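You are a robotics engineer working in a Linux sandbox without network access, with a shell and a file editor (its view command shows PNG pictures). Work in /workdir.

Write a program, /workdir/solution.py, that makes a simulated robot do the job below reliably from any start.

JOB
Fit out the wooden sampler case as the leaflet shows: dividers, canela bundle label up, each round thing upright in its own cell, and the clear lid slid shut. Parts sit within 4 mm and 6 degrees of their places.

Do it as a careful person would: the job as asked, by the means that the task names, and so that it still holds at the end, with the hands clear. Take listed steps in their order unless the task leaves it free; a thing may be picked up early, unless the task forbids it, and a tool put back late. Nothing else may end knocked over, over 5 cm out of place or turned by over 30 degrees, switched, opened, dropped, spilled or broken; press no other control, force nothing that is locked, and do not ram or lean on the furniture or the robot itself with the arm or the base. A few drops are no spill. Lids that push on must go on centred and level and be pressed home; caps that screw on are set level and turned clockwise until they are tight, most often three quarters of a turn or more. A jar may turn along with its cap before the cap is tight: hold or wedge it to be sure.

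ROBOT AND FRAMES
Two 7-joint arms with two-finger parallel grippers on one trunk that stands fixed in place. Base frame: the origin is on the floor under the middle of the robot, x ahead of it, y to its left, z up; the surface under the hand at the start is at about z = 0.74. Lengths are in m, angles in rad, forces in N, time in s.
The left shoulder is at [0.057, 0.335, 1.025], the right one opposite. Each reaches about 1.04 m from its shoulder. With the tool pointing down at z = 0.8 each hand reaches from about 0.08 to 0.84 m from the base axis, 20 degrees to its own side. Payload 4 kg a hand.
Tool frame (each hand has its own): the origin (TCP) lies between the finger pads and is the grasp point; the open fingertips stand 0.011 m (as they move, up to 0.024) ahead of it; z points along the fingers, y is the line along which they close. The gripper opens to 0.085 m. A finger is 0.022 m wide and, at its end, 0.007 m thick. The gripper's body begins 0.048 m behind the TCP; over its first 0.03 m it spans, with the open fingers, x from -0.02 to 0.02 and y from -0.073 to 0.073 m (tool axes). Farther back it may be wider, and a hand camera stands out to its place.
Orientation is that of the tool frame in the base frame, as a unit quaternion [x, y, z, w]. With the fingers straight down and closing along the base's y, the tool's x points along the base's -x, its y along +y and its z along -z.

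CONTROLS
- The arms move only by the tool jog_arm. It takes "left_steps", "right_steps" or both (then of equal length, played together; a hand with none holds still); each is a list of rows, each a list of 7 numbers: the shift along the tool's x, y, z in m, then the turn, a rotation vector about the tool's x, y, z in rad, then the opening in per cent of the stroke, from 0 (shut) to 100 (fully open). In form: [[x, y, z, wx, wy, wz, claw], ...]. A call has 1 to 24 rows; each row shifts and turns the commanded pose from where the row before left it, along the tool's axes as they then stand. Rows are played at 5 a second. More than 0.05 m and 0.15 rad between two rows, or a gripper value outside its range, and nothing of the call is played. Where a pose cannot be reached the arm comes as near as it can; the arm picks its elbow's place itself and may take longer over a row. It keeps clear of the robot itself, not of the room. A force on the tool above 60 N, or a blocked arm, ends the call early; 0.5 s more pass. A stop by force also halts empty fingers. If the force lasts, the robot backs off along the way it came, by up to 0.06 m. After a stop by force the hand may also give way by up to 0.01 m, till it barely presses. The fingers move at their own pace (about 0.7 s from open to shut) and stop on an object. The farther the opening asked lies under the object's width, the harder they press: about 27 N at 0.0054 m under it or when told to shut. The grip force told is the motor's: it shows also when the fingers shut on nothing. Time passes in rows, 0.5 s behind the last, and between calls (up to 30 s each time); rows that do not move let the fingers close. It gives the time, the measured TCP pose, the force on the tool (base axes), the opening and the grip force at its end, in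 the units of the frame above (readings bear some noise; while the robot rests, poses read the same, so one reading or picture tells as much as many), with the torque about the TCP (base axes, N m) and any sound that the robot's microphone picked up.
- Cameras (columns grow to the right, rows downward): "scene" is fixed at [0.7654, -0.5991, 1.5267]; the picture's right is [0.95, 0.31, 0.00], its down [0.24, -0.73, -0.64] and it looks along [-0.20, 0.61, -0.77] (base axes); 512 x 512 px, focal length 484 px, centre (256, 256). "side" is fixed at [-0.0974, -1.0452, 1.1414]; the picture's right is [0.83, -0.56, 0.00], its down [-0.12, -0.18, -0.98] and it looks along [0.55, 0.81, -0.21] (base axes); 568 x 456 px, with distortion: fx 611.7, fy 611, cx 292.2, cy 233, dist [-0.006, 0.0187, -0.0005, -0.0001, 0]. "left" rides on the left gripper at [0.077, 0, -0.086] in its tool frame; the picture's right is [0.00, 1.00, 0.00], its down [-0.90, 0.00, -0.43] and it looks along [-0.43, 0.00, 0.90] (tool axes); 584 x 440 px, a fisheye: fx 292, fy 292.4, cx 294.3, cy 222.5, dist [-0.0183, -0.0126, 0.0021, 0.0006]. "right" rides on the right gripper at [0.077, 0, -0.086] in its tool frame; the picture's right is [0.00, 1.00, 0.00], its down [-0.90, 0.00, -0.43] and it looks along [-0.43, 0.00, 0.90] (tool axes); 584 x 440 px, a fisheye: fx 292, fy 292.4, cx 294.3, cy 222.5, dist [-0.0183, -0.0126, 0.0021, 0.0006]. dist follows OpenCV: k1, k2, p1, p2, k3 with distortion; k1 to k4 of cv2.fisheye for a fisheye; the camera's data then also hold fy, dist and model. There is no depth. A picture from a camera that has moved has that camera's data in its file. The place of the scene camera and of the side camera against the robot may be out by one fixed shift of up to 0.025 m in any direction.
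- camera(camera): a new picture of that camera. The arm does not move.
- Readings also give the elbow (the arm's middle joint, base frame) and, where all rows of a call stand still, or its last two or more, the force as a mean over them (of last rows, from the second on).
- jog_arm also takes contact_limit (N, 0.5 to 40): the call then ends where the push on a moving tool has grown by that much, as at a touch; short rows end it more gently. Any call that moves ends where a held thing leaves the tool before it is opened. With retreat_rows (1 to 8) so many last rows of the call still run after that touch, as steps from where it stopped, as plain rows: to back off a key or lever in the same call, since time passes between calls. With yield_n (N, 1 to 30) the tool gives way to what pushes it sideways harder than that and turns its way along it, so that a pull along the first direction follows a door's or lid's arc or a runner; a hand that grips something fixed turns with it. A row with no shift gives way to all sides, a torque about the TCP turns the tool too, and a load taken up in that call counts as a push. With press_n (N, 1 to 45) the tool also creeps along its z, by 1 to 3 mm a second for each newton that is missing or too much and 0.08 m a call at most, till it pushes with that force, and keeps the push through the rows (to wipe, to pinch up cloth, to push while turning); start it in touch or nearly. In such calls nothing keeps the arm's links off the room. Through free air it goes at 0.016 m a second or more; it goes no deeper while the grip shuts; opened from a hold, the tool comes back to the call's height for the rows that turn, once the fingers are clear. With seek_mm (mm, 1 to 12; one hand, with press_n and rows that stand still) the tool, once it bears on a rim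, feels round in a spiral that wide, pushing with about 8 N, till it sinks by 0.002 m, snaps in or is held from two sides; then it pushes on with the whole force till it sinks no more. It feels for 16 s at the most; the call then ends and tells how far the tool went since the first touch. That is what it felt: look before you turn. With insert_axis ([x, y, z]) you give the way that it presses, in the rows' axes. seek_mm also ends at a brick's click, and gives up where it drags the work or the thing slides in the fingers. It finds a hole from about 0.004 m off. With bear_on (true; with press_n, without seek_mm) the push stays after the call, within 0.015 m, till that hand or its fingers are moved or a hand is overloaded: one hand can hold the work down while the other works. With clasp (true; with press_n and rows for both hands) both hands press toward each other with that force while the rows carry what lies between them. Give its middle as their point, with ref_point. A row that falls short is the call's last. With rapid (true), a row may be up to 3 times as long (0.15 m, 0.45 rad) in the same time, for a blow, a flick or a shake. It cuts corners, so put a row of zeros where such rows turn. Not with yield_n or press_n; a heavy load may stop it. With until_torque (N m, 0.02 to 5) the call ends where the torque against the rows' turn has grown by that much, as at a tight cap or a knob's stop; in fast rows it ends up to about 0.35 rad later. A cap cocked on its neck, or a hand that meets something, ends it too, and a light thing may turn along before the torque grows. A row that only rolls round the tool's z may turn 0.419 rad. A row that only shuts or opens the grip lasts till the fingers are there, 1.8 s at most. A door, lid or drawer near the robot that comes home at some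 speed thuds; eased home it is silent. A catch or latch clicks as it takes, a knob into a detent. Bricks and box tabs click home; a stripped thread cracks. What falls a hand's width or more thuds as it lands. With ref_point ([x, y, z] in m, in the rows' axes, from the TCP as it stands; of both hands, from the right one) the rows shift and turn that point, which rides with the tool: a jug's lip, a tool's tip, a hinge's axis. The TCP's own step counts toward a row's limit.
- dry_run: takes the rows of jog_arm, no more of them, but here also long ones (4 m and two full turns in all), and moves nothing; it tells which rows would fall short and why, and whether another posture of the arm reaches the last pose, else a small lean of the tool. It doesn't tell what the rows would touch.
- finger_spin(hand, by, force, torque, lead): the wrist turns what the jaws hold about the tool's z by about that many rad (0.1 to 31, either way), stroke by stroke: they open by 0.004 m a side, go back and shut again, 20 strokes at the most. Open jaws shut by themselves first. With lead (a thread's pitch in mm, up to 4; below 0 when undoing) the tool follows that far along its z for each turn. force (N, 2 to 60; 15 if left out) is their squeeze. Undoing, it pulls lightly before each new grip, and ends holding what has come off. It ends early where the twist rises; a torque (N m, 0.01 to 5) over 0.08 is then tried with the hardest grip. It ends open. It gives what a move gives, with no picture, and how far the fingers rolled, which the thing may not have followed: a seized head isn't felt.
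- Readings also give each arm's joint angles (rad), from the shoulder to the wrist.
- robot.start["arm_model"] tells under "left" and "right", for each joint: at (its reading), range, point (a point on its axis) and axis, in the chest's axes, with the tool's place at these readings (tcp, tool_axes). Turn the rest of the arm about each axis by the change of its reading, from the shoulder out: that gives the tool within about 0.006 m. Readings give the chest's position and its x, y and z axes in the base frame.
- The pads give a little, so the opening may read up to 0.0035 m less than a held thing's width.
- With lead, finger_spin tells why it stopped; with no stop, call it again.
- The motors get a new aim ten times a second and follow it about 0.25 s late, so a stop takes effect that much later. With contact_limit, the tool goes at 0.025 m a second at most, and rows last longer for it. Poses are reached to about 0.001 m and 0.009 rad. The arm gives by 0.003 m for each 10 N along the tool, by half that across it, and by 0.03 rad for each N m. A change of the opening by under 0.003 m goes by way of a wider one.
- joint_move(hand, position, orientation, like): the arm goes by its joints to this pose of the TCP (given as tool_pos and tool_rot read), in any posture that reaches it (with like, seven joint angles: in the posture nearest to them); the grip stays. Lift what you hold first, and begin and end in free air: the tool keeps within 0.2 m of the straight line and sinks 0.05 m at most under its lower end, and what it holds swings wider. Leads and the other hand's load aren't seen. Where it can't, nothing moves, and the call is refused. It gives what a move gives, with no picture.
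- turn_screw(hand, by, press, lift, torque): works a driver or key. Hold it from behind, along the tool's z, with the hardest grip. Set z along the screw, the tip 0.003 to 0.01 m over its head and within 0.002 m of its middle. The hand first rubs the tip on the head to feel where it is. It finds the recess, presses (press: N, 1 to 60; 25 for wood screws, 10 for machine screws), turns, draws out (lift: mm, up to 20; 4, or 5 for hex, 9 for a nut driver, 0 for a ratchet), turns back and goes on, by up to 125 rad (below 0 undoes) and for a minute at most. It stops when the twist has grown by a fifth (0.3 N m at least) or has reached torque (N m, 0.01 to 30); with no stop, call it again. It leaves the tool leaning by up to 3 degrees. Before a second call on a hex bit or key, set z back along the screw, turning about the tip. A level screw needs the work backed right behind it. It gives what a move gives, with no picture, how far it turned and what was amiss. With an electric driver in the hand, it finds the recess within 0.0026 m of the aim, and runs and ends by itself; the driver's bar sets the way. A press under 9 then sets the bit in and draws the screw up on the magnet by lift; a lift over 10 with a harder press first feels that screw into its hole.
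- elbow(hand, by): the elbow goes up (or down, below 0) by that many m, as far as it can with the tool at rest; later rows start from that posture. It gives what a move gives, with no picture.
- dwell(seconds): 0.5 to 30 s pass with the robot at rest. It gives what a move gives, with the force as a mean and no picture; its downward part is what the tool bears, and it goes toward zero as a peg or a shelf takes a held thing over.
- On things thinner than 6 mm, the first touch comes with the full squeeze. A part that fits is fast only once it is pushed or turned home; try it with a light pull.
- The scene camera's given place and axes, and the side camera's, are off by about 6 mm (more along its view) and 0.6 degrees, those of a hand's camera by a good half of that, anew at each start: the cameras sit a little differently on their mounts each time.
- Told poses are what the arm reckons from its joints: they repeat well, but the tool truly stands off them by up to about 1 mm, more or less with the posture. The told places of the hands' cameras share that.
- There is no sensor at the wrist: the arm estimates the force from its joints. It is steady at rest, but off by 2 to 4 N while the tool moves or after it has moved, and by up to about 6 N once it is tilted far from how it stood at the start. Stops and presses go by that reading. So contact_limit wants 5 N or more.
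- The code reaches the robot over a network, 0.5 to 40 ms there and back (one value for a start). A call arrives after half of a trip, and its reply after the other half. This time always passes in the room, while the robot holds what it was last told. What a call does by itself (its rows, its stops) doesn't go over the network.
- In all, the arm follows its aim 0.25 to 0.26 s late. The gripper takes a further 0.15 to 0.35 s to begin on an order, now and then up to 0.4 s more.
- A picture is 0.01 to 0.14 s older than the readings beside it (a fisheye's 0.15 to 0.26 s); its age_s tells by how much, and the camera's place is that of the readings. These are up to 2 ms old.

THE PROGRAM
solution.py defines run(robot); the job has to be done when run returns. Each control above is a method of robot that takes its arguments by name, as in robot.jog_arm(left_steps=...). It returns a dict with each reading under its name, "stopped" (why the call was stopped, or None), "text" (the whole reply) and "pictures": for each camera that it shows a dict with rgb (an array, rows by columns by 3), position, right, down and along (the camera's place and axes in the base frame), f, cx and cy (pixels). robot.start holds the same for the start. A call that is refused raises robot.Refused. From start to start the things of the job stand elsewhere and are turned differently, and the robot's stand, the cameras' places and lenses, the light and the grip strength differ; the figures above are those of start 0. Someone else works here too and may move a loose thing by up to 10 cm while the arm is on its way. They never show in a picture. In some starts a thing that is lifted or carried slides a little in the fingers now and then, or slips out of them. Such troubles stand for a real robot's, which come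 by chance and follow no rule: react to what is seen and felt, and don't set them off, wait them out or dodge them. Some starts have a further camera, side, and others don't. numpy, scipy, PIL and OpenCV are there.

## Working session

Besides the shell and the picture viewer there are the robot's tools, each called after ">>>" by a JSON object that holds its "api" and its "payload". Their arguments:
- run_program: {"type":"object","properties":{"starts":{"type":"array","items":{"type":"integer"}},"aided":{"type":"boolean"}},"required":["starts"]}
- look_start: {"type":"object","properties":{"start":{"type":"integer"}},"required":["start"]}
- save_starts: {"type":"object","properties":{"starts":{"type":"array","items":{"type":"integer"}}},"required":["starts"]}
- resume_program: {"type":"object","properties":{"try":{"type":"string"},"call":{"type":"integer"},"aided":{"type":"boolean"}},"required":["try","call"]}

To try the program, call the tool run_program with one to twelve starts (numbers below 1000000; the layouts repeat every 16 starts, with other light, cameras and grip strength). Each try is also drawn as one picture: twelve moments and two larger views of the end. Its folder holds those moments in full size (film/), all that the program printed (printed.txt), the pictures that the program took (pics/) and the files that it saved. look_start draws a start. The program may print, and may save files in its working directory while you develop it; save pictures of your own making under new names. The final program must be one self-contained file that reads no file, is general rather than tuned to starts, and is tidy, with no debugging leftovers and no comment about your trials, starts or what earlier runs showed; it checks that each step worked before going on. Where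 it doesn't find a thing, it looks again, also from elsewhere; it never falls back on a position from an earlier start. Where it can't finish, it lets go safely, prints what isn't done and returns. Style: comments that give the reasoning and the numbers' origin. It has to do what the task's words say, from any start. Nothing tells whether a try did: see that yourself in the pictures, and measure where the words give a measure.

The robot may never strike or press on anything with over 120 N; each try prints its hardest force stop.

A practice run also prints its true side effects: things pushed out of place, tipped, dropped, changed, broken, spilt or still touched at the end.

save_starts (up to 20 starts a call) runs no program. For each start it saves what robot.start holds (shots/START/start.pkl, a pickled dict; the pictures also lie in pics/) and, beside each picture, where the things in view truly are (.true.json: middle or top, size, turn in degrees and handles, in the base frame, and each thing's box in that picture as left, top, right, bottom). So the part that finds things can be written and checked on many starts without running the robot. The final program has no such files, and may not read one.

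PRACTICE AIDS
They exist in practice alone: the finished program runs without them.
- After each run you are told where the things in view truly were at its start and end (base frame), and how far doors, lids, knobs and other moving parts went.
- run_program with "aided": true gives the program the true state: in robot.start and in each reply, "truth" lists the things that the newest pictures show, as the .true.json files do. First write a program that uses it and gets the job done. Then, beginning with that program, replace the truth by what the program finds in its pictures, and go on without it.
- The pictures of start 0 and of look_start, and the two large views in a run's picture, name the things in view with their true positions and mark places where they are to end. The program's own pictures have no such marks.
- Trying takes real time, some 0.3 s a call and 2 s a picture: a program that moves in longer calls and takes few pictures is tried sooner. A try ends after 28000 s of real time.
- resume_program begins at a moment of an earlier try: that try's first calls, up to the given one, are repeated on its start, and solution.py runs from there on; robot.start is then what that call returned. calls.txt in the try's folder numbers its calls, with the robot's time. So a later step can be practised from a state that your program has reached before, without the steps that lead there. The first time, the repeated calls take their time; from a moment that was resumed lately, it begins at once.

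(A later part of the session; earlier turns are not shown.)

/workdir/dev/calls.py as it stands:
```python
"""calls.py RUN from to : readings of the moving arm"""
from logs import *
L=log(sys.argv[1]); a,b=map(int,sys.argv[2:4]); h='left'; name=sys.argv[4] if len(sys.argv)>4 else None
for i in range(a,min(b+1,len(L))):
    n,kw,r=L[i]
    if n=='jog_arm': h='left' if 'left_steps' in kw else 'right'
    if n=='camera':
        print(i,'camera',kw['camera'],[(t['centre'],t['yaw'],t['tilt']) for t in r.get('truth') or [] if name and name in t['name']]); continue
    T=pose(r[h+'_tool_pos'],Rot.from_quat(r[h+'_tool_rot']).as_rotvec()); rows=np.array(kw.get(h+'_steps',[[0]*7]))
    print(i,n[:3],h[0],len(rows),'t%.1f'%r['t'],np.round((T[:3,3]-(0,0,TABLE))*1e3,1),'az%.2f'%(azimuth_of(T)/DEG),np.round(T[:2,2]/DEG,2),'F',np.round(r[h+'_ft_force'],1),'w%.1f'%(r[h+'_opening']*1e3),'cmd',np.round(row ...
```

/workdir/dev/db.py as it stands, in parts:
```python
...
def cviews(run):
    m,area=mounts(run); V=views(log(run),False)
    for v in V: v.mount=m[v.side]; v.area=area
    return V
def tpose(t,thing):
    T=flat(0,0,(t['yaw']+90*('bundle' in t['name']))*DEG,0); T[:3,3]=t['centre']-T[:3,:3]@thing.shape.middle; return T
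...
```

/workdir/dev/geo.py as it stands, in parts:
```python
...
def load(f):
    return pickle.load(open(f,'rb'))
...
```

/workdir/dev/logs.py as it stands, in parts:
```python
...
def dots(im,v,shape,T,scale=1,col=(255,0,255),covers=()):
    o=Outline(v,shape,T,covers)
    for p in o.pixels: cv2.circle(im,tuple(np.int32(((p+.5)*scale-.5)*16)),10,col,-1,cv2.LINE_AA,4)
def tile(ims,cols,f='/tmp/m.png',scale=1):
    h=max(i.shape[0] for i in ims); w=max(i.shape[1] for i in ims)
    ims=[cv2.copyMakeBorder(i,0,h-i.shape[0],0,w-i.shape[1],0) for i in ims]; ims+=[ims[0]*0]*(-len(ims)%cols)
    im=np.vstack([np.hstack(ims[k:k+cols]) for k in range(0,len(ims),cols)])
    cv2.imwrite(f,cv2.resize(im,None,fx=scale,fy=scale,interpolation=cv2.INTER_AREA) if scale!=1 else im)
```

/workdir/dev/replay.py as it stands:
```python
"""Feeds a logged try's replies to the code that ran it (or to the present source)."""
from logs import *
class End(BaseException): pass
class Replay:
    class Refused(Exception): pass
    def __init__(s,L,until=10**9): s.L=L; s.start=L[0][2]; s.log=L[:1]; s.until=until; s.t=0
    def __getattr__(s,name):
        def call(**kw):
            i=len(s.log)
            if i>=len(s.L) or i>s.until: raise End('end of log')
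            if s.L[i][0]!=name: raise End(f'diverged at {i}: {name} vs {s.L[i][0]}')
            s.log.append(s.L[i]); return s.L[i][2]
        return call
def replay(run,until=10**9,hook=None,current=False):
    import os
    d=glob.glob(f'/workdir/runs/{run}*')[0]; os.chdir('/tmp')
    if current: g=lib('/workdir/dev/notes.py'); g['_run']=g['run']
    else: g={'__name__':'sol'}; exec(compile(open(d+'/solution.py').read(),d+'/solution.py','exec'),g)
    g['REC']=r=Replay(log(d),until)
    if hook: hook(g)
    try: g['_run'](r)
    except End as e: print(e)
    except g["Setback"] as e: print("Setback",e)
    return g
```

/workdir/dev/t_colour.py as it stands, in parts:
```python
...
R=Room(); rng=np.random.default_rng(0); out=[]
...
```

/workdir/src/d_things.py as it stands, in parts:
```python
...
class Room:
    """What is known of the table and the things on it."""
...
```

```bash
cd /workdir/dev && head -24 ../runs/023_start87/notes.txt; python3 calls.py 023_start87 30 46 canela | cut -c1-230; python3 calls.py 023_start87 64 72 canela | cut -c1-230
```

```text
 25 watch    case         0.798 d[  0.5  -1.3   0.0   0.0   0.0   0.1] err[  0.2  -1.0   0.0] yaw    0 tilt 0/0
 28 watch    case         0.796 d[ -0.4  -0.5   0.0   0.0   0.0  -0.4] err[ -0.2  -1.6   0.0] yaw   -0 tilt 0/0
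 31 watch    canela bundl 0.255 d[  1.2   5.0   0.0   0.0   0.0  -1.6] err[ 83.9  40.1   0.0] yaw    0 tilt 0/0
 33 watch    canela bundl 0.724 d[  7.4 -11.4   0.0   0.0   0.0   0.2] err[ 34.7   0.7   0.0] yaw    0 tilt 0/0
 35 watch    canela bundl 0.627 d[  1.6   0.0   0.0   0.0   0.0  -0.1] err[ 36.3   0.7   0.0] yaw    0 tilt 0/0
 39 bias     canela bundl 0.442 d[  1.3   0.0  -1.1   0.0   0.0   0.0] err[ 38.5  -0.2  -1.1] yaw    0 tilt 0/0
 42 watch    case         0.924 d[  0.2  -0.7   0.0   0.0   0.0   0.3] err[  0.2  -0.3   0.0] yaw    0 tilt 0/0
 42 load0.70 canela bundl 0.620 d[ -0.0   0.0   0.3  -0.0   0.0   0.0] err[ 37.0  -0.3  -0.3] yaw    1 tilt 0/0
 44 SETBACK the canela bundle met something on its way into the case
 55 watch    canela bundl 0.635 d[  1.6  -0.8   0.0   0.0   0.0  -0.1] err[ 37.6  -0.7   0.0] yaw   -0 tilt 0/0
 59 bias     canela bundl 0.659 d[  1.4   0.0   0.2   0.0   0.0   0.0] err[-36.2   0.8   0.1] yaw    0 tilt 0/0
 62 watch    case         0.815 d[ -0.8   0.9   0.0   0.0   0.0  -0.3] err[ -0.6   0.6   0.0] yaw   -0 tilt 0/0
 62 load0.71 canela bundl 0.630 d[ -3.5  -0.0  -0.1  -0.0  -0.0   0.0] err[-41.7   0.5   0.0] yaw   -0 tilt 0/0
 66 watch    case         0.847 d[ -0.1   0.0   0.0   0.0   0.0  -0.1] err[ -0.7   0.7   0.0] yaw   -0 tilt 0/0
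 66 load0.21 canela bundl 0.269 d[  0.2  -0.0  11.3  -0.0   0.0  -0.0] err[-36.2   0.5   1.5] yaw   -0 tilt 14/0
 70 SETBACK the canela bundle met something on its way down
 82 watch    canela bundl 0.644 d[ -2.0   0.4   0.0   0.0   0.0   0.1] err[-38.0   0.2   0.0] yaw   -0 tilt 0/0
 86 bias     canela bundl 0.672 d[  1.0   0.0  -0.5   0.0   0.0   0.0] err[-37.0   0.6  -0.4] yaw   -0 tilt 0/0
 89 watch    case         0.802 d[  0.1   0.1   0.0   0.0   0.0  -0.0] err[ -0.6   0.8   0.0] yaw   -0 tilt 0/0
 89 load0.71 canela bundl 0.654 d[ -4.0   0.0  -0.1  -0.0  -0.0   0.0] err[-41.6   0.5  -0.1] yaw   -0 tilt 0/0
 92 watch    case         0.850 d[ -0.1  -0.2   0.0   0.0   0.0   0.1] err[ -0.7   0.6   0.0] yaw   -0 tilt 0/0
 92 load0.21 canela bundl 0.233 d[  2.2   0.0  12.3   0.0   0.0  -0.0] err[-34.3   0.2   2.8] yaw   -0 tilt 14/0
 97 SETBACK the canela bundle met something on its way down
106 watch    canela bundl 0.654 d[ -0.1  -0.5   0.0   0.0   0.0   0.2] err[-36.1   0.6   0.0] yaw    0 tilt 0/0
30 jog r 17 t60.4 [ 511.6 -145.2   83.1] az4.47 [-0.    0.11] F [1.1 0.5 1.2] w45.1 cmd [ 167.1 -408.6  227. ]  
31 camera right [([0.431, -0.185, 0.757], -87.0, 0)]
32 jog r 10 t63.5 [ 457.1 -171.2   83.8] az3.32 [-0.    0.11] F [1.3 0.1 2.6] w45.1 cmd [-55.8  22.1   0.1]  
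33 camera right [([0.431, -0.185, 0.757], -87.0, 0)]
34 jog r 8 t65.7 [ 465.9 -182.2   82.7] az3.32 [-0.    0.11] F [ 1.1 -0.2 -0.2] w45.1 cmd [ 7.5 11.5  0.3]  
35 camera right [([0.431, -0.185, 0.757], -87.0, 0)]
36 jog r 6 t67.5 [ 466.7 -182.2   61.6] az3.32 [-0.    0.11] F [-0.7  0.7  2.5] w45.1 cmd [ 1.3  0.1 20.9]  
37 jog r 9 t69.8 [ 466.9 -182.1   37. ] az3.32 [-0.    0.11] F [0.5 0.9 2. ] w45.1 cmd [-0.   0.  24.8]  
38 jog r 1 t71.4 [ 467.  -182.1   37.2] az3.32 [0.11 0.12] F [0.3 0.4 2.9] w28.8 cmd [0. 0. 0.]  
39 camera right [([0.43, -0.184, 0.757], -87.0, 0)]
40 jog r 4 t72.7 [ 466.9 -182.2   57.1] az3.32 [0.11 0.12] F [ 0.9 -0.6 -0.4] w28.8 cmd [  0.  -0. -20.]  
41 jog r 20 t77.3 [588.7  12.9 111.6] az89.51 [-0.16  0.  ] F [ 1.2 -2.1 -0.1] w28.8 cmd [201.4 -54.  -55.1]  
42 camera right [([0.588, -0.024, 0.832], -1.0, 0)]
43 jog r 3 t78.4 [587.6  12.5 112.8] az89.84 [-0.08  0.08] F [ 1.6 -0.3 -0.9] w28.8 cmd [-0. -1.  0.]  
44 jog r 13 t80.5 [587.9  11.9  91.7] az89.84 [-0.16  0.  ] F [ 0.6  1.2 -0.2] w28.8 cmd [ 0.   0.  42.6] stopped in row 8 (right hand): the force on the tool changed by as much as was asked; the commanded pose now lies on the row
45 jog r 5 t82.0 [587.9  12.8 102.8] az89.92 [-0.   -0.16] F [ 1.   0.7 -1.3] w28.8 cmd [  0.   -0.  -10.5]  
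46 jog r 15 t85.9 [325.5  13.2  61.7] az90.40 [0.16 0.  ] F [ 0.5  0.9 -0.1] w28.8 cmd [   1.4 -261.9   40.5]  
64 jog l 13 t118.7 [589.5  12.5  73.3] az-90.16 [ 0.08 -0.73] F [-1.3 -0.4  2.9] w28.8 cmd [ 0.   0.  42.4]  
65 jog l 4 t120.0 [588.5  13.6  70.1] az-90.00 [ 0.08 -0.24] F [0.2 0.3 2.4] w28.8 cmd [-1.   0.9  3.3]  
66 camera left [([0.588, -0.023, 0.8], 0.0, 14)]
67 jog l 3 t121.2 [588.5  13.6  69.9] az-90.00 [-0.   -0.16] F [0.4 0.4 2.4] w28.8 cmd [0. 0. 0.]  
68 jog l 3 t122.3 [589.2  14.1  69.6] az-90.57 [ 0.08 -0.41] F [0.7 1.4 1.5] w28.8 cmd [0. 0. 0.]  
69 jog l 3 t123.4 [589.2  13.9  69.5] az-90.49 [0.08 0.08] F [-0.6  2.8  2.1] w28.8 cmd [0. 0. 0.]  
70 jog l 9 t125.3 [588.3  13.6  56.8] az-90.49 [0.   0.32] F [-1.1  0.8 -1.2] w28.8 cmd [ 0.5 -0.  26. ] stopped in row 7 (left hand): the force on the tool changed by as much as was asked; the commanded pose now lies on the row's
71 jog l 8 t127.4 [587.3  12.8 102. ] az-90.49 [-0.08  0.89] F [-1.3  0.8 -2.2] w28.8 cmd [ -0.3   0.  -45.7]  
72 jog l 15 t131.4 [324.7  15.1  61.4] az-90.81 [0.01 0.81] F [-1.3  0.8 -3.2] w28.8 cmd [  1.6 262.3  40.5]  
```

```bash
cd /workdir/dev && cat > slips.py <<'EOF'
import sys,glob,pickle,os
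import numpy as np
pat=sys.argv[1:] or ['01[5-9]','02*']
for d in sorted(sum((glob.glob('/workdir/runs/%s_start*'%p) for p in pat),[])):
    if not os.path.exists(d+'/log.pkl'): continue
    L=pickle.load(open(d+'/log.pkl','rb')); held={}; out=[]; gf=[]
    for i,(n,kw,r) in enumerate(L):
        if n!='jog_arm': continue
        for h in('left','right'):
            if h+'_steps' not in kw: continue
            claw=kw[h+'_steps'][-1][6]; w=r[h+'_opening']
            if claw==0 and w>.0015 and h not in held: held[h]=(r['t'],w); gf.append(r[h+'_grip_force'])
            elif h in held and (claw>0 or w<.0015):
                t,w0=held.pop(h); out.append('%.0f:%.0fs%s'%(w0*1e3,r['t']-t,'!!' if claw==0 else ''))
    print(os.path.basename(d).replace('_start',' '),'F%.0f'%np.median(gf or [0]),' '.join(out[:20]))
EOF
python3 slips.py
```

```text
015 51 F38 15:27s
015 55 F40 15:31s
016 51 F39 29:5s!!
016 54 F43 38:11s 36:11s 9:5s 29:15s 4:17s 4:19s 4:25s 4:19s 38:14s 38:18s 38:16s 36:23s 39:6s!!
016 55 F38 29:20s
016 60 F38 29:15s
017 33 F26 29:9s 4:6s 4:9s 4:10s 4:9s 38:7s 38:8s 38:6s 36:7s 39:9s 36:8s
017 36 F22 29:4s!! 4:8s 4:7s 4:9s 4:7s 38:8s 38:7s 38:8s 36:9s 39:8s 36:8s
017 39 F36 29:9s 4:8s 4:9s 4:7s 4:9s 38:8s 38:7s 38:8s 36:6s 39:8s 36:8s
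018 64 F25 29:16s 4:17s 4:22s 4:18s 4:23s 24:33s 24:18s 4:17s 4:16s 4:16s 4:16s 4:20s 24:18s 24:23s 4:16s 4:16s 38:16s 38:13s 38:15s 36:14s
018 71 F20 29:20s 38:1s
018 76 F29 29:13s 4:19s 4:17s 4:16s 4:18s 24:17s 24:11s 24:10s 24:11s 24:11s 24:11s 24:11s 24:10s 24:11s 24:11s 24:10s 24:10s 24:11s 24:10s 24:11s
019 64 F25 29:14s 4:17s
019 76 F29 29:19s
020 64 F27 29:13s 4:16s 4:34s 4:19s 4:16s 38:16s 38:12s 38:12s 36:21s 40:13s 36:12s 15:36s
020 76 F29 29:12s 4:17s 4:17s 4:24s 4:24s 38:16s 38:15s 38:16s 36:12s 40:14s 36:16s 9:24s 9:31s 15:44s
021 66 F39 36:10s 9:4s 29:13s 4:16s 4:20s 4:32s 4:17s 38:15s 38:14s 38:15s 36:13s 40:12s 36:17s 15:37s
021 67 F33 29:13s 4:18s 4:18s 4:16s 4:16s 38:14s 38:14s 38:14s 36:14s 40:13s 36:12s 15:33s
021 70 F42 38:10s 36:11s 9:26s 29:15s 4:18s 4:22s 4:21s 4:23s 38:13s 38:14s 38:16s 36:23s 40:14s 36:13s 15:38s
021 72 F40 9:41s 9:20s 29:17s 29:18s 29:16s 29:15s 29:15s
021 77 F0 
021 79 F20 29:12s
023 72 F40 9:4s 29:19s 4:14s 4:16s 4:16s 4:22s 38:14s 38:16s 38:15s 36:16s 40:14s 36:15s 15:38s
023 77 F36 9:4s 29:20s 4:20s 4:24s 4:17s 4:18s 38:13s 38:21s 38:12s 36:15s 40:16s 36:16s 15:40s
023 79 F20 29:20s 4:17s 4:23s 4:22s 4:19s 38:17s 38:13s 38:20s 36:14s 40:15s 36:16s 9:4s 9:11s 15:42s
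023 81 F23 29:3s!! 29:11s!! 4:21s 4:37s 4:22s 4:23s 38:13s 38:15s 38:12s 36:16s 40:14s 36:19s 15:35s
023 84 F20 29:22s 4:17s 4:19s 4:15s 4:15s 38:13s 38:13s 38:14s 36:13s 40:15s 36:13s 15:30s
023 85 F23 29:22s 4:14s 4:18s 4:20s 4:3s!! 4:10s 4:34s 38:13s 38:16s 38:14s 36:13s 36:14s 40:17s 36:16s 15:5s!! 15:4s!! 15:48s 15:44s!! 16:16s
023 87 F37 29:21s 29:30s 29:26s 29:35s 29:24s 29:27s 29:30s 29:20s 29:20s 29:26s 29:34s 29:20s 29:31s 29:25s 29:25s 29:24s
023 89 F39 29:3s!! 34:4s!! 34:2s!! 34:23s 29:12s!!
023 90 F22 29:18s 4:18s 4:21s 4:24s 4:23s 38:14s 38:15s 38:14s 36:15s 40:13s 36:15s 15:37s
023 91 F27 29:24s 4:17s 4:21s 4:21s 4:25s 38:14s 38:13s 38:16s 36:17s 40:13s 36:14s 15:29s
023 94 F23 29:4s!! 29:1s 29:23s 4:17s 4:23s 4:20s 4:20s 38:12s 38:14s 38:14s
```

```bash
cd /workdir/dev && grep -n "" ../runs/023_start77/notes.txt | tail -22 | cut -d: -f2-; python3 calls.py 023_start77 282 318 "sliding lid" | cut -c1-170
```

```text
276 watch    case         0.982 d[ -0.0   0.0   0.0   0.0   0.0   0.0] err[  0.2  -0.2   0.0] yaw    0 tilt 0/0
276 watch    clay burner  1.000 d[  0.1   0.2   0.0   0.0   0.0   0.0] err[  1.0   0.3   0.0] yaw    6 tilt 0/0
276 watch    case         0.982 d[  0.0  -0.0   0.0   0.0   0.0   0.0] err[  0.2  -0.2   0.0] yaw    0 tilt 0/0
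276 watch    pino tub     1.000 d[ -0.3  -0.1   0.0   0.0   0.0   0.0] err[ -1.0   0.6   0.5] yaw    8 tilt 0/0
279 watch    lid          0.853 d[ -6.6   0.5   0.0   0.0   0.0  -0.1] err[ -3.9   0.8   0.2] yaw    0 tilt 0/0
284 bias     lid          0.697 d[ -1.9   0.0   0.6   0.0   0.0   0.0] err[ -6.4  -0.0   0.9] yaw    0 tilt 0/0
287 watch    case         0.790 d[  0.1   1.0   0.0   0.0   0.0  -0.3] err[  0.3   0.8   0.0] yaw    0 tilt 0/0
287 load0.71 lid          0.692 d[  0.1   0.0  -0.9  -0.0  -0.0   0.0] err[ -4.9   1.4  -0.1] yaw   -1 tilt 1/0
290 load0.75 lid          0.747 d[  1.7  -0.0   0.3  -0.0   0.0  -0.0] err[ -3.4   1.4   1.0] yaw   -0 tilt 4/4
296 load0.65 lid          0.676 d[  0.0   0.0  -1.6  -0.0   0.0  -0.0] err[ -4.1   1.8  -5.3] yaw   -0 tilt 3/0
302 pushed   lid          0.000 d[  0.0   0.0   0.0   0.0   0.0   0.0]
302 load0.62 lid          0.547 d[ -0.7  -0.0  -3.4   0.0   0.0  -0.0] err[ -5.8   1.2  -6.6] yaw    0 tilt 4/0
302 watch    case         0.612 d[ -1.1  -0.5   0.0   0.0   0.0   0.6] err[ -0.8   0.3   0.0] yaw    1 tilt 0/0
306 pushed   lid          0.000 d[  0.0   0.0   0.0   0.0   0.0   0.0]
306 load0.59 lid          0.735 d[  4.6   0.0  -3.8  -0.0   0.0  -0.0] err[  0.1   1.8  -8.0] yaw   -0 tilt 4/0
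306 watch    case         0.668 d[ -0.0   0.1   0.0   0.0   0.0   0.2] err[ -0.8   0.4   0.0] yaw    1 tilt 0/0
311 pushed   lid          0.000 d[  0.0   0.0   0.0   0.0   0.0   0.0]
311 load0.81 lid          0.812 d[  0.2   0.0   0.1   0.0   0.0   0.0] err[ -0.9   1.3  -4.5] yaw   -0 tilt 3/0
311 watch    case         0.742 d[ -2.1   0.6   0.0   0.0   0.0  -1.1] err[  0.1   2.0   0.0] yaw   -0 tilt 0/0
316 watch    case         0.822 d[  0.3   0.4   0.0   0.0   0.0   0.3] err[  0.5   0.4   0.0] yaw    0 tilt 0/0
316 watch    lid          0.802 d[  0.0   0.3   0.0   0.0   0.0  -0.7] err[ -1.6   0.7  -4.8] yaw   -1 tilt 3/0
    == lid          off [ 2.9 -0.1  4.8] tilt 3 t 548
282 jog r 8 t500.7 [ 468.1 -243.5   29.3] az-7.00 [-0.11  0.12] F [-0.8 -0.4  0.8] w31.6 cmd [ 0.   0.  18.1]  
283 jog r 1 t501.9 [ 468.1 -243.5   29.5] az-7.00 [-0.11  0.12] F [-0.6 -0.5  0.8] w15.1 cmd [0. 0. 0.]  
284 camera right [([0.481, -0.173, 0.749], -7.0, 0)]
285 jog r 4 t503.3 [ 467.7 -243.6   49.5] az-7.00 [-0.11  0.01] F [-0.4 -0.2 -0.2] w14.8 cmd [ -0.  -0. -20.]  
286 jog r 19 t507.7 [487.8  24.9 105.2] az-88.54 [-0.08 -0.08] F [-0.9 -1.8 -1.5] w14.8 cmd [-159.6 -188.1  -55.8]  
287 camera right [([0.558, 0.022, 0.824], -88.0, 1)]
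288 jog r 3 t508.9 [487.6  24.6 104. ] az-89.11 [-0.24 -0.08] F [-0.3 -0.5 -0.8] w14.8 cmd [-0.  -0.   0.7]  
289 jog r 10 t511.5 [371.8  23.4 100.1] az-89.19 [0.05 3.81] F [ 0.3 -0.4 -1.3] w14.8 cmd [ -0.6 116.    4. ]  
290 camera right [([0.442, 0.021, 0.819], -89.0, 4)]
291 jog r 7 t513.5 [371.9  23.3  84.5] az-89.11 [0.54 3.49] F [-1.1  0.2  2.8] w15.1 cmd [ 1.2  0.  16.5]  
292 jog r 6 t515.2 [371.9  17.9  83.8] az-88.70 [0.44 3.89] F [0.4 0.4 2.8] w15.1 cmd [5.9 0.1 0.5]  
293 jog r 5 t516.7 [372.2  17.6  84.2] az-88.95 [-0.12  3.97] F [-0.9  1.2  3.4] w15.1 cmd [0. 0. 0.]  
294 jog r 3 t517.9 [371.9  17.4  84.1] az-88.95 [-0.12  3.97] F [0.7 0.3 3.5] w15.1 cmd [-0.   0.7  0. ]  
295 jog r 9 t520.2 [371.3  19.7  76.9] az-89.11 [-0.33  0.16] F [0.3 0.2 3.6] w15.1 cmd [-2.   0.3  7.2]  
296 camera right [([0.441, 0.017, 0.8], -89.0, 3)]
297 jog r 5 t521.8 [370.8  21.8  75.3] az-89.35 [ 0.08 -0.08] F [-0.7 -1.3  3.2] w15.1 cmd [-2.5 -0.1  1.4]  
298 jog r 5 t523.3 [370.6  21.5  74.9] az-89.03 [-0. -0.] F [-1.2 -1.7  3.3] w15.1 cmd [0. 0. 0.]  
299 jog r 3 t524.4 [370.7  22.9  75.4] az-89.03 [-0.08  0.08] F [-1.1 -1.6  2.7] w15.1 cmd [-0.7 -0.   0. ]  
300 jog r 3 t525.6 [370.7  22.8  75.1] az-88.87 [-0.    0.16] F [-1.7 -0.5  3.4] w15.1 cmd [ 0.7  0.  -0. ]  
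301 jog r 10 t528.1 [401.6  23.3  76.1] az-88.87 [-0. -0.] F [-1.4 -0.8  2.9] w15.7 cmd [  0.2 -30.   -0.4]  
302 camera right [([0.472, 0.02, 0.799], -89.0, 4)]
303 jog r 5 t529.7 [401.3  22.3  76.2] az-88.54 [0.08 0.08] F [-2.4  0.5  3.9] w15.7 cmd [ 1.5  0.  -0. ]  
304 jog r 3 t530.9 [401.3  22.   75.7] az-88.38 [0.08 0.08] F [-1.7  0.9  4.2] w15.7 cmd [ 0.  -0.   0.7]  
305 jog r 10 t533.4 [431.2  22.9  76.1] az-88.22 [-0.08  0.24] F [-2.2  0.6  4.6] w15.7 cmd [  0.2 -30.   -0.4]  
306 camera right [([0.501, 0.021, 0.8], -88.0, 4)]
307 jog r 6 t535.2 [431.1  25.   76.9] az-88.54 [-0.41  0.24] F [ 0.3 -1.7  1.2] w15.7 cmd [-3.8 -0.1 -3.2]  
308 jog r 5 t536.8 [431.   27.5  79.7] az-88.06 [-0.33  0.48] F [-0.9 -2.9 -0.2] w15.1 cmd [-1.7 -0.  -2.4]  
309 jog r 5 t538.3 [430.7  27.2  79.4] az-87.89 [-0.    0.16] F [-0.9 -2.3 -0.1] w15.1 cmd [ 0.8  0.  -0. ]  
310 jog r 10 t540.8 [461.7  28.   79.4] az-88.06 [ 0.   -0.16] F [-2.5 -1.8  1.1] w15.1 cmd [  0.3 -30.   -0. ]  
311 camera right [([0.532, 0.025, 0.8], -88.0, 3)]
312 jog r 1 t542.2 [461.2  28.5  79.5] az-87.57 [0.16 0.  ] F [-0.9 -0.7  1.2] w18.3 cmd [0. 0. 0.]  
313 jog r 17 t546.1 [520.   29.1  79.5] az-87.57 [-0.08 -0.08] F [-3.3 -0.3  1.2] w18.8 cmd [  1.7 -59.7  -0. ]  
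314 jog r 1 t546.8 [519.9  29.1  79.5] az-87.57 [ 0.   -0.16] F [-1.9 -0.4  1. ] w18.3 cmd [-0.   1.5  0. ]  
315 jog r 5 t548.4 [519.8  28.8  89.4] az-87.49 [ 0.08 -0.08] F [-1.6  0.1  0.7] w18.3 cmd [ -0.    0.  -10.2]  
316 camera right [([0.589, 0.027, 0.8], -89.0, 3)]
317 jog r 3 t549.6 [519.7  28.8  89.2] az-87.49 [ 0.08 -0.08] F [-1.5  0.   1. ] w18.3 cmd [0. 0. 0.]  
318 jog r 20 t554.2 [ 360.3 -559.   310. ] az-0.11 [ 0.23 -0.  ] F [ 0.  -0.4  1. ] w18.3 cmd [ 288.3  470.9 -220.8]  
```

```bash
cd /workdir/dev && head -12 ../runs/023_start85/notes.txt; awk '$1>=338' ../runs/023_start85/notes.txt | grep -v "==" | grep -E "lid|SETBACK|case  *0\.[0-7]" | head -64 | cut -c1-130
```

```text
 24 watch    case         0.820 d[  0.1  -0.2   0.0   0.0   0.0  -0.1] err[  0.0  -0.6   0.0] yaw    0 tilt 0/0
 27 watch    case         0.776 d[ -0.6  -0.5   0.0   0.0   0.0   0.0] err[ -0.6  -1.2   0.0] yaw    0 tilt 0/0
 29 watch    case         0.994 d[  0.2   0.0   0.0   0.0   0.0  -0.0] err[  0.7   0.1   0.0] yaw    0 tilt 0/0
 29 still    champa tub   0.077 d[  0.9  -0.6   0.0   0.0   0.0   0.0] err[-23.6 -217.7   0.5] yaw   -8 tilt 0/0
 29 trace    champa tub   0.283 d[ 19.2 189.7  44.3 -91.2 117.6  32.5] err[  6.5  -0.6 -19.2] yaw  -23 tilt 0/143
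 33 trace    champa tub   0.415 d[-20.7   1.6  16.9  -3.5   0.8  68.7] err[ -3.3  14.4  -1.9] yaw   -3 tilt 0/142
 33 located  champa tub   0.000 d[  0.0   0.0   0.0   0.0   0.0   0.0] err[ -3.3 -14.4   1.9] yaw   -3 tilt 0/38
 36 watch    canela bundl 0.878 d[  1.9  -0.1   0.0   0.0   0.0  -0.3] err[  2.8  -0.5   0.0] yaw    0 tilt 0/0
 40 bias     canela bundl 0.875 d[  0.3   0.0  -0.9   0.0   0.0   0.0] err[  3.0  -0.1  -0.9] yaw    0 tilt 0/0
 44 watch    case         0.961 d[ -0.6  -0.2   0.0   0.0   0.0  -0.2] err[  0.1  -0.2   0.0] yaw    0 tilt 0/0
 44 load0.83 canela bundl 0.830 d[  0.1   0.0   0.0   0.0   0.0  -0.0] err[  3.3   0.4  -0.8] yaw    0 tilt 0/0
 47 watch    case         0.983 d[ -0.1   0.3   0.0   0.0   0.0   0.0] err[  0.0   0.1   0.0] yaw    0 tilt 0/0
340 bias     lid          0.960 d[ -0.6  -0.0  -0.9   0.0   0.0   0.0] err[ -0.2   0.3  -0.5] yaw    0 tilt 0/0
342 SETBACK the lid has slipped out
344 trace    lid          0.964 d[ 28.1 -82.0 -77.9  -3.7   0.2  34.3] err[  1.3   0.1  -6.4] yaw   -0 tilt 0/4
349 trace    lid          0.821 d[ -0.3   0.6  23.0 179.8  -0.0   2.5] err[  1.2 142.4   2.1] yaw   -0 tilt 0/177
349 located  lid          0.000 d[  0.0   0.0   0.0   0.0   0.0   0.0] err[  0.6   1.0   0.3] yaw    0 tilt 0/0
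355 watch    lid          0.003 d[  3.0  10.8   0.0   0.0   0.0  -4.6] err[ 52.2  91.9   0.3] yaw   -5 tilt 0/0
357 watch    lid          0.797 d[ -8.9  -6.6   0.0   0.0   0.0   0.1] err[ -5.5   1.0   0.2] yaw    0 tilt 0/0
359 watch    lid          0.785 d[  0.8  -0.1   0.0   0.0   0.0   0.1] err[ -4.8   0.9   0.2] yaw    0 tilt 0/0
363 bias     lid          0.700 d[ -2.9   0.0  -2.2   0.0   0.0   0.0] err[ -7.7   0.4  -2.1] yaw    0 tilt 0/0
365 SETBACK the lid has slipped out
367 trace    lid          0.961 d[  5.9 -77.6 -52.3 172.6  30.3  -1.2] err[  1.8 142.3   0.5] yaw   -1 tilt 0/175
372 trace    lid          0.823 d[ -0.0   0.8   2.6   2.9   2.3  -0.5] err[  1.5 142.7  -0.4] yaw   -0 tilt 0/178
372 located  lid          0.000 d[  0.0   0.0   0.0   0.0   0.0   0.0] err[  1.1   0.5   0.3] yaw   -0 tilt 0/0
376 watch    lid          0.849 d[ -5.2   0.2   0.0   0.0   0.0   0.5] err[ -4.7   0.7   0.3] yaw    0 tilt 0/0
380 bias     lid          0.807 d[ -2.3   0.0  -2.3   0.0   0.0   0.0] err[ -7.1   0.7  -1.9] yaw    1 tilt 0/0
383 watch    case         0.780 d[  0.2  -0.1   0.0   0.0   0.0  -0.3] err[ -0.0   0.3   0.0] yaw   -1 tilt 0/0
383 load0.65 lid          0.624 d[  1.0   0.0   2.0   0.0  -0.0  -0.0] err[ -4.7   0.6   3.0] yaw   -0 tilt 0/0
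387 load0.70 lid          0.992 d[  6.8   0.0   1.2   0.0   0.0   0.0] err[  1.3   1.2   1.3] yaw    0 tilt 4/4
395 load0.97 lid          0.975 d[ -0.1   0.0  -0.0   0.0   0.0   0.0] err[  1.2   1.2   1.9] yaw   -1 tilt 0/0
400 pushed   lid          0.000 d[  0.0   0.0   0.0   0.0   0.0   0.0]
400 load0.95 lid          0.955 d[  0.1   0.0   0.1  -0.0   0.0   0.0] err[  0.8   1.0  -0.1] yaw    0 tilt 1/0
403 pushed   lid          10.389 d[  0.0   0.0   0.0   0.0   0.0   0.0]
403 load0.95 lid          0.952 d[ -0.1  -0.0  -0.2  -0.0   0.0   0.0] err[  1.1   1.2  -0.4] yaw    0 tilt 1/0
404 SETBACK the lid has jammed
416 watch    lid          0.829 d[  4.0   0.0   0.0   0.0   0.0  -0.4] err[  5.3   1.2   0.2] yaw   -0 tilt 0/0
421 bias     lid          0.645 d[  0.6   0.0   2.1   0.0   0.0   0.0] err[  5.9   1.0   2.5] yaw   -0 tilt 0/0
424 watch    case         0.740 d[  0.2   0.1   0.0   0.0   0.0  -0.0] err[  0.4   0.2   0.0] yaw    0 tilt 0/0
424 load0.69 lid          0.965 d[ -5.0  -0.0  -3.3  -0.0  -0.0   0.0] err[ -0.0   1.4  -2.5] yaw   -0 tilt 0/0
426 watch    case         0.755 d[ -0.2  -0.4   0.0   0.0   0.0   0.1] err[  0.1  -0.2   0.0] yaw    0 tilt 0/0
426 load0.97 lid          0.974 d[ -0.0  -0.0   0.0  -0.0  -0.0   0.0] err[  0.7   1.1  -2.1] yaw   -0 tilt 0/0
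428 load0.95 lid          0.951 d[ -0.1  -0.0   0.1  -0.0   0.0   0.0] err[ -0.1   1.0  -3.2] yaw    0 tilt 4/4
434 load0.95 lid          0.953 d[  0.0  -0.0  -0.0   0.0  -0.0   0.0] err[ -0.1   1.0  -2.9] yaw   -0 tilt 0/0
439 pushed   lid          0.000 d[  0.0   0.0   0.0   0.0   0.0   0.0]
439 load0.95 lid          0.952 d[ -0.1   0.0   0.1  -0.0  -0.0   0.0] err[ -0.1   1.2  -2.8] yaw    0 tilt 0/0
442 pushed   lid          0.000 d[  0.0   0.0   0.0   0.0   0.0   0.0]
442 load0.96 lid          0.960 d[ -0.0   0.0   0.0  -0.0  -0.0   0.0] err[  0.2   1.3  -0.9] yaw    0 tilt 1/0
446 pushed   lid          0.000 d[  0.0   0.0   0.0   0.0   0.0   0.0]
446 load0.97 lid          0.972 d[ -0.1  -0.0   0.1  -0.0  -0.0   0.0] err[ -0.2   0.9  -1.1] yaw    0 tilt 1/0
450 pushed   lid          0.000 d[  0.0   0.0   0.0   0.0   0.0   0.0]
450 load0.98 lid          0.976 d[ -0.0   0.0  -0.1  -0.0  -0.0  -0.0] err[ -0.7   1.2  -1.4] yaw    0 tilt 1/0
450 watch    case         0.386 d[  0.0   0.3   0.0   0.0   0.0   1.1] err[  0.3 -26.7   0.0] yaw    0 tilt 0/0
450 SETBACK the case is not where it was
452 SETBACK the lid has slipped out
456 watch    case         0.007 d[  2.4   4.4   0.0   0.0   0.0   1.0] err[353.1  93.7   0.0] yaw  -44 tilt 0/0
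456 SETBACK the case is not where it was
460 watch    case         0.636 d[ -9.1  -0.9   0.0   0.0   0.0  -1.0] err[ 24.8 -18.5   0.0] yaw   -0 tilt 0/0
460 trace    lid          0.645 d[ -8.1  21.5 -186.3   3.3   1.7 -35.8] err[ 57.6 221.8 -44.5] yaw    1 tilt 1/4
465 trace    lid          0.324 d[ -4.7   5.8  31.0  -4.4   4.9 179.6] err[-51.3 -85.9  -7.5] yaw    1 tilt 1/1
471 trace    lid          0.446 d[  8.1  55.5  63.4 172.7  -1.2  -1.8] err[  0.9 143.5   9.9] yaw   -1 tilt 1/173
498 trace    lid          0.393 d[  0.8  22.2  44.4  32.4   1.3  -3.3] err[  2.7   8.5  36.7] yaw   -2 tilt 1/32
498 trace    lid          0.458 d[-185.3 -125.8 -124.5  55.2 170.4  -4.9] err[  1.8   0.4   0.3] yaw    1 tilt 1/177
503 trace    lid          0.662 d[ -0.8   0.1   1.6  -1.0   3.8 -178.9] err[  0.2 142.8   4.9] yaw   -0 tilt 1/175
503 located  lid          0.000 d[  0.0   0.0   0.0   0.0   0.0   0.0] err[  0.2   0.2  -7.4] yaw   -0 tilt 1/5
508 SETBACK the right arm fell short
516 SETBACK the right arm fell short
518 watch    case         0.045 d[-12.3  -4.2   0.0   0.0   0.0  -5.6] err[189.3 -74.7   0.0] yaw  -33 tilt 0/0
518 SETBACK the case is not where it was
545 SETBACK the canela bundle is not in its place
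545 SETBACK no hand can push the bundle
547 SETBACK no hand can push the bundle
549 SETBACK no hand can push the bundle
551 SETBACK no hand can push the bundle
553 SETBACK no hand can push the bundle
555 SETBACK no hand can push the bundle
```

```bash
cd /workdir/dev && grep -h -E "watch +lid" ../runs/02[0-3]*/notes.txt | awk '{print}' | cut -c1-125 | head -50; python3 - <<'EOF'
import sys; sys.path.insert(0,'/workdir/dev')
from db import *
ims=[]
for run,n in (('023_start77',279),('023_start77',284),('023_start77',296),('023_start77',316)):
    V={v.n:v for v in cviews(run)}; v=V[n]; t=[t for t in v.truth if 'sliding' in t['name']][0]; R=Room(); T=tpose(t,R.lid)
    im=cv2.resize(bgr(v),None,fx=2,fy=2); dots(im,v,R.lid.look,T,2); ims.append(im[100:700,200:900])
tile(ims,2)
EOF
```

```text
253 watch    lid          0.918 d[  0.1  -0.4   0.0   0.0   0.0  -0.6] err[  0.5   1.1   0.2] yaw   -0 tilt 0/0
287 watch    lid          0.772 d[ -6.4   0.1   0.0   0.0   0.0  -0.0] err[ -6.7   0.8   0.2] yaw   -1 tilt 0/0
289 watch    lid          0.774 d[  6.5   0.1   0.0   0.0   0.0  -0.7] err[  1.0   0.3   0.2] yaw   -1 tilt 0/0
289 watch    lid          0.996 d[  0.6   1.2   0.0   0.0   0.0  -0.3] err[  0.1   0.5   0.2] yaw   -1 tilt 0/0
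330 watch    lid          0.933 d[ -0.6   0.6   0.0   0.0   0.0  -0.2] err[ -0.5   0.1   0.2] yaw   -0 tilt 0/0
286 watch    lid          0.693 d[  6.1  -0.6   0.0   0.0   0.0  -0.5] err[  5.2   1.5   0.2] yaw   -1 tilt 0/0
322 watch    lid          0.818 d[  0.0   1.0   0.0   0.0   0.0  -0.2] err[  0.3   0.8   0.2] yaw   -0 tilt 0/0
245 watch    lid          0.892 d[  1.1  -0.2   0.0   0.0   0.0   0.6] err[  0.4  -0.0   0.2] yaw    0 tilt 0/0
278 watch    lid          0.948 d[  0.0   0.5   0.0   0.0   0.0  -0.1] err[  1.0   0.4   0.2] yaw   -0 tilt 0/0
298 watch    lid          0.893 d[  5.3  -0.3   0.0   0.0   0.0  -0.2] err[  4.8   1.3   0.2] yaw    0 tilt 0/0
333 watch    lid          0.956 d[  0.0   0.2   0.0   0.0   0.0  -0.1] err[ -0.3   1.6   0.2] yaw    0 tilt 0/0
268 watch    lid          0.952 d[  0.8  -0.4   0.0   0.0   0.0  -0.3] err[  0.3   1.0   0.2] yaw   -1 tilt 0/0
304 watch    lid          0.859 d[  0.0   0.8   0.0   0.0   0.0  -0.4] err[  1.1  -0.4   0.2] yaw   -1 tilt 0/0
279 watch    lid          0.853 d[ -6.6   0.5   0.0   0.0   0.0  -0.1] err[ -3.9   0.8   0.2] yaw    0 tilt 0/0
316 watch    lid          0.802 d[  0.0   0.3   0.0   0.0   0.0  -0.7] err[ -1.6   0.7  -4.8] yaw   -1 tilt 3/0
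317 watch    lid          0.980 d[ -0.6  -0.2   0.0   0.0   0.0   0.1] err[  1.2   0.7   0.2] yaw   -0 tilt 0/0
356 watch    lid          0.846 d[ -0.0   0.8   0.0   0.0   0.0  -0.2] err[  1.4   0.3   0.2] yaw    0 tilt 0/0
285 watch    lid          0.990 d[ -0.3   0.1   0.0   0.0   0.0   0.0] err[ -0.2   0.2   0.2] yaw   -0 tilt 0/0
318 watch    lid          0.943 d[ -0.0   0.7   0.0   0.0   0.0  -0.1] err[ -0.1   0.8   0.2] yaw   -0 tilt 0/0
248 watch    lid          0.954 d[  0.7  -0.8   0.0   0.0   0.0  -0.4] err[  1.0   1.0   0.2] yaw   -1 tilt 0/0
276 watch    lid          0.833 d[  0.0   0.5   0.0   0.0   0.0   0.2] err[  0.1   0.9   0.2] yaw   -0 tilt 0/0
334 watch    lid          0.969 d[ -0.1   0.2   0.0   0.0   0.0  -0.3] err[  0.1   1.4   0.2] yaw    0 tilt 0/0
355 watch    lid          0.003 d[  3.0  10.8   0.0   0.0   0.0  -4.6] err[ 52.2  91.9   0.3] yaw   -5 tilt 0/0
357 watch    lid          0.797 d[ -8.9  -6.6   0.0   0.0   0.0   0.1] err[ -5.5   1.0   0.2] yaw    0 tilt 0/0
359 watch    lid          0.785 d[  0.8  -0.1   0.0   0.0   0.0   0.1] err[ -4.8   0.9   0.2] yaw    0 tilt 0/0
376 watch    lid          0.849 d[ -5.2   0.2   0.0   0.0   0.0   0.5] err[ -4.7   0.7   0.3] yaw    0 tilt 0/0
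416 watch    lid          0.829 d[  4.0   0.0   0.0   0.0   0.0  -0.4] err[  5.3   1.2   0.2] yaw   -0 tilt 0/0
259 watch    lid          0.236 d[ -6.6   3.1   0.0   0.0   0.0   2.1] err[-63.5  43.5   0.2] yaw    3 tilt 0/0
276 watch    lid          0.829 d[  0.4   0.2   0.0  -0.0  -0.0  -0.5] err[  0.6   1.0   0.3] yaw   -1 tilt 0/0
312 watch    lid          0.756 d[  0.0   0.6   0.0   0.0   0.0   0.5] err[ -0.7   1.0   0.2] yaw    1 tilt 0/0
261 watch    lid          0.879 d[  0.9  -0.3   0.0   0.0   0.0  -0.4] err[  0.7   0.7   0.2] yaw   -0 tilt 0/0
285 watch    lid          0.861 d[  0.1  -0.1   0.0   0.0  -0.0   0.1] err[  0.9   1.2   0.3] yaw   -0 tilt 0/0
313 watch    lid          0.901 d[  0.0   0.1   0.0   0.0   0.0  -0.1] err[  0.6  -0.8   0.2] yaw    0 tilt 0/0
```

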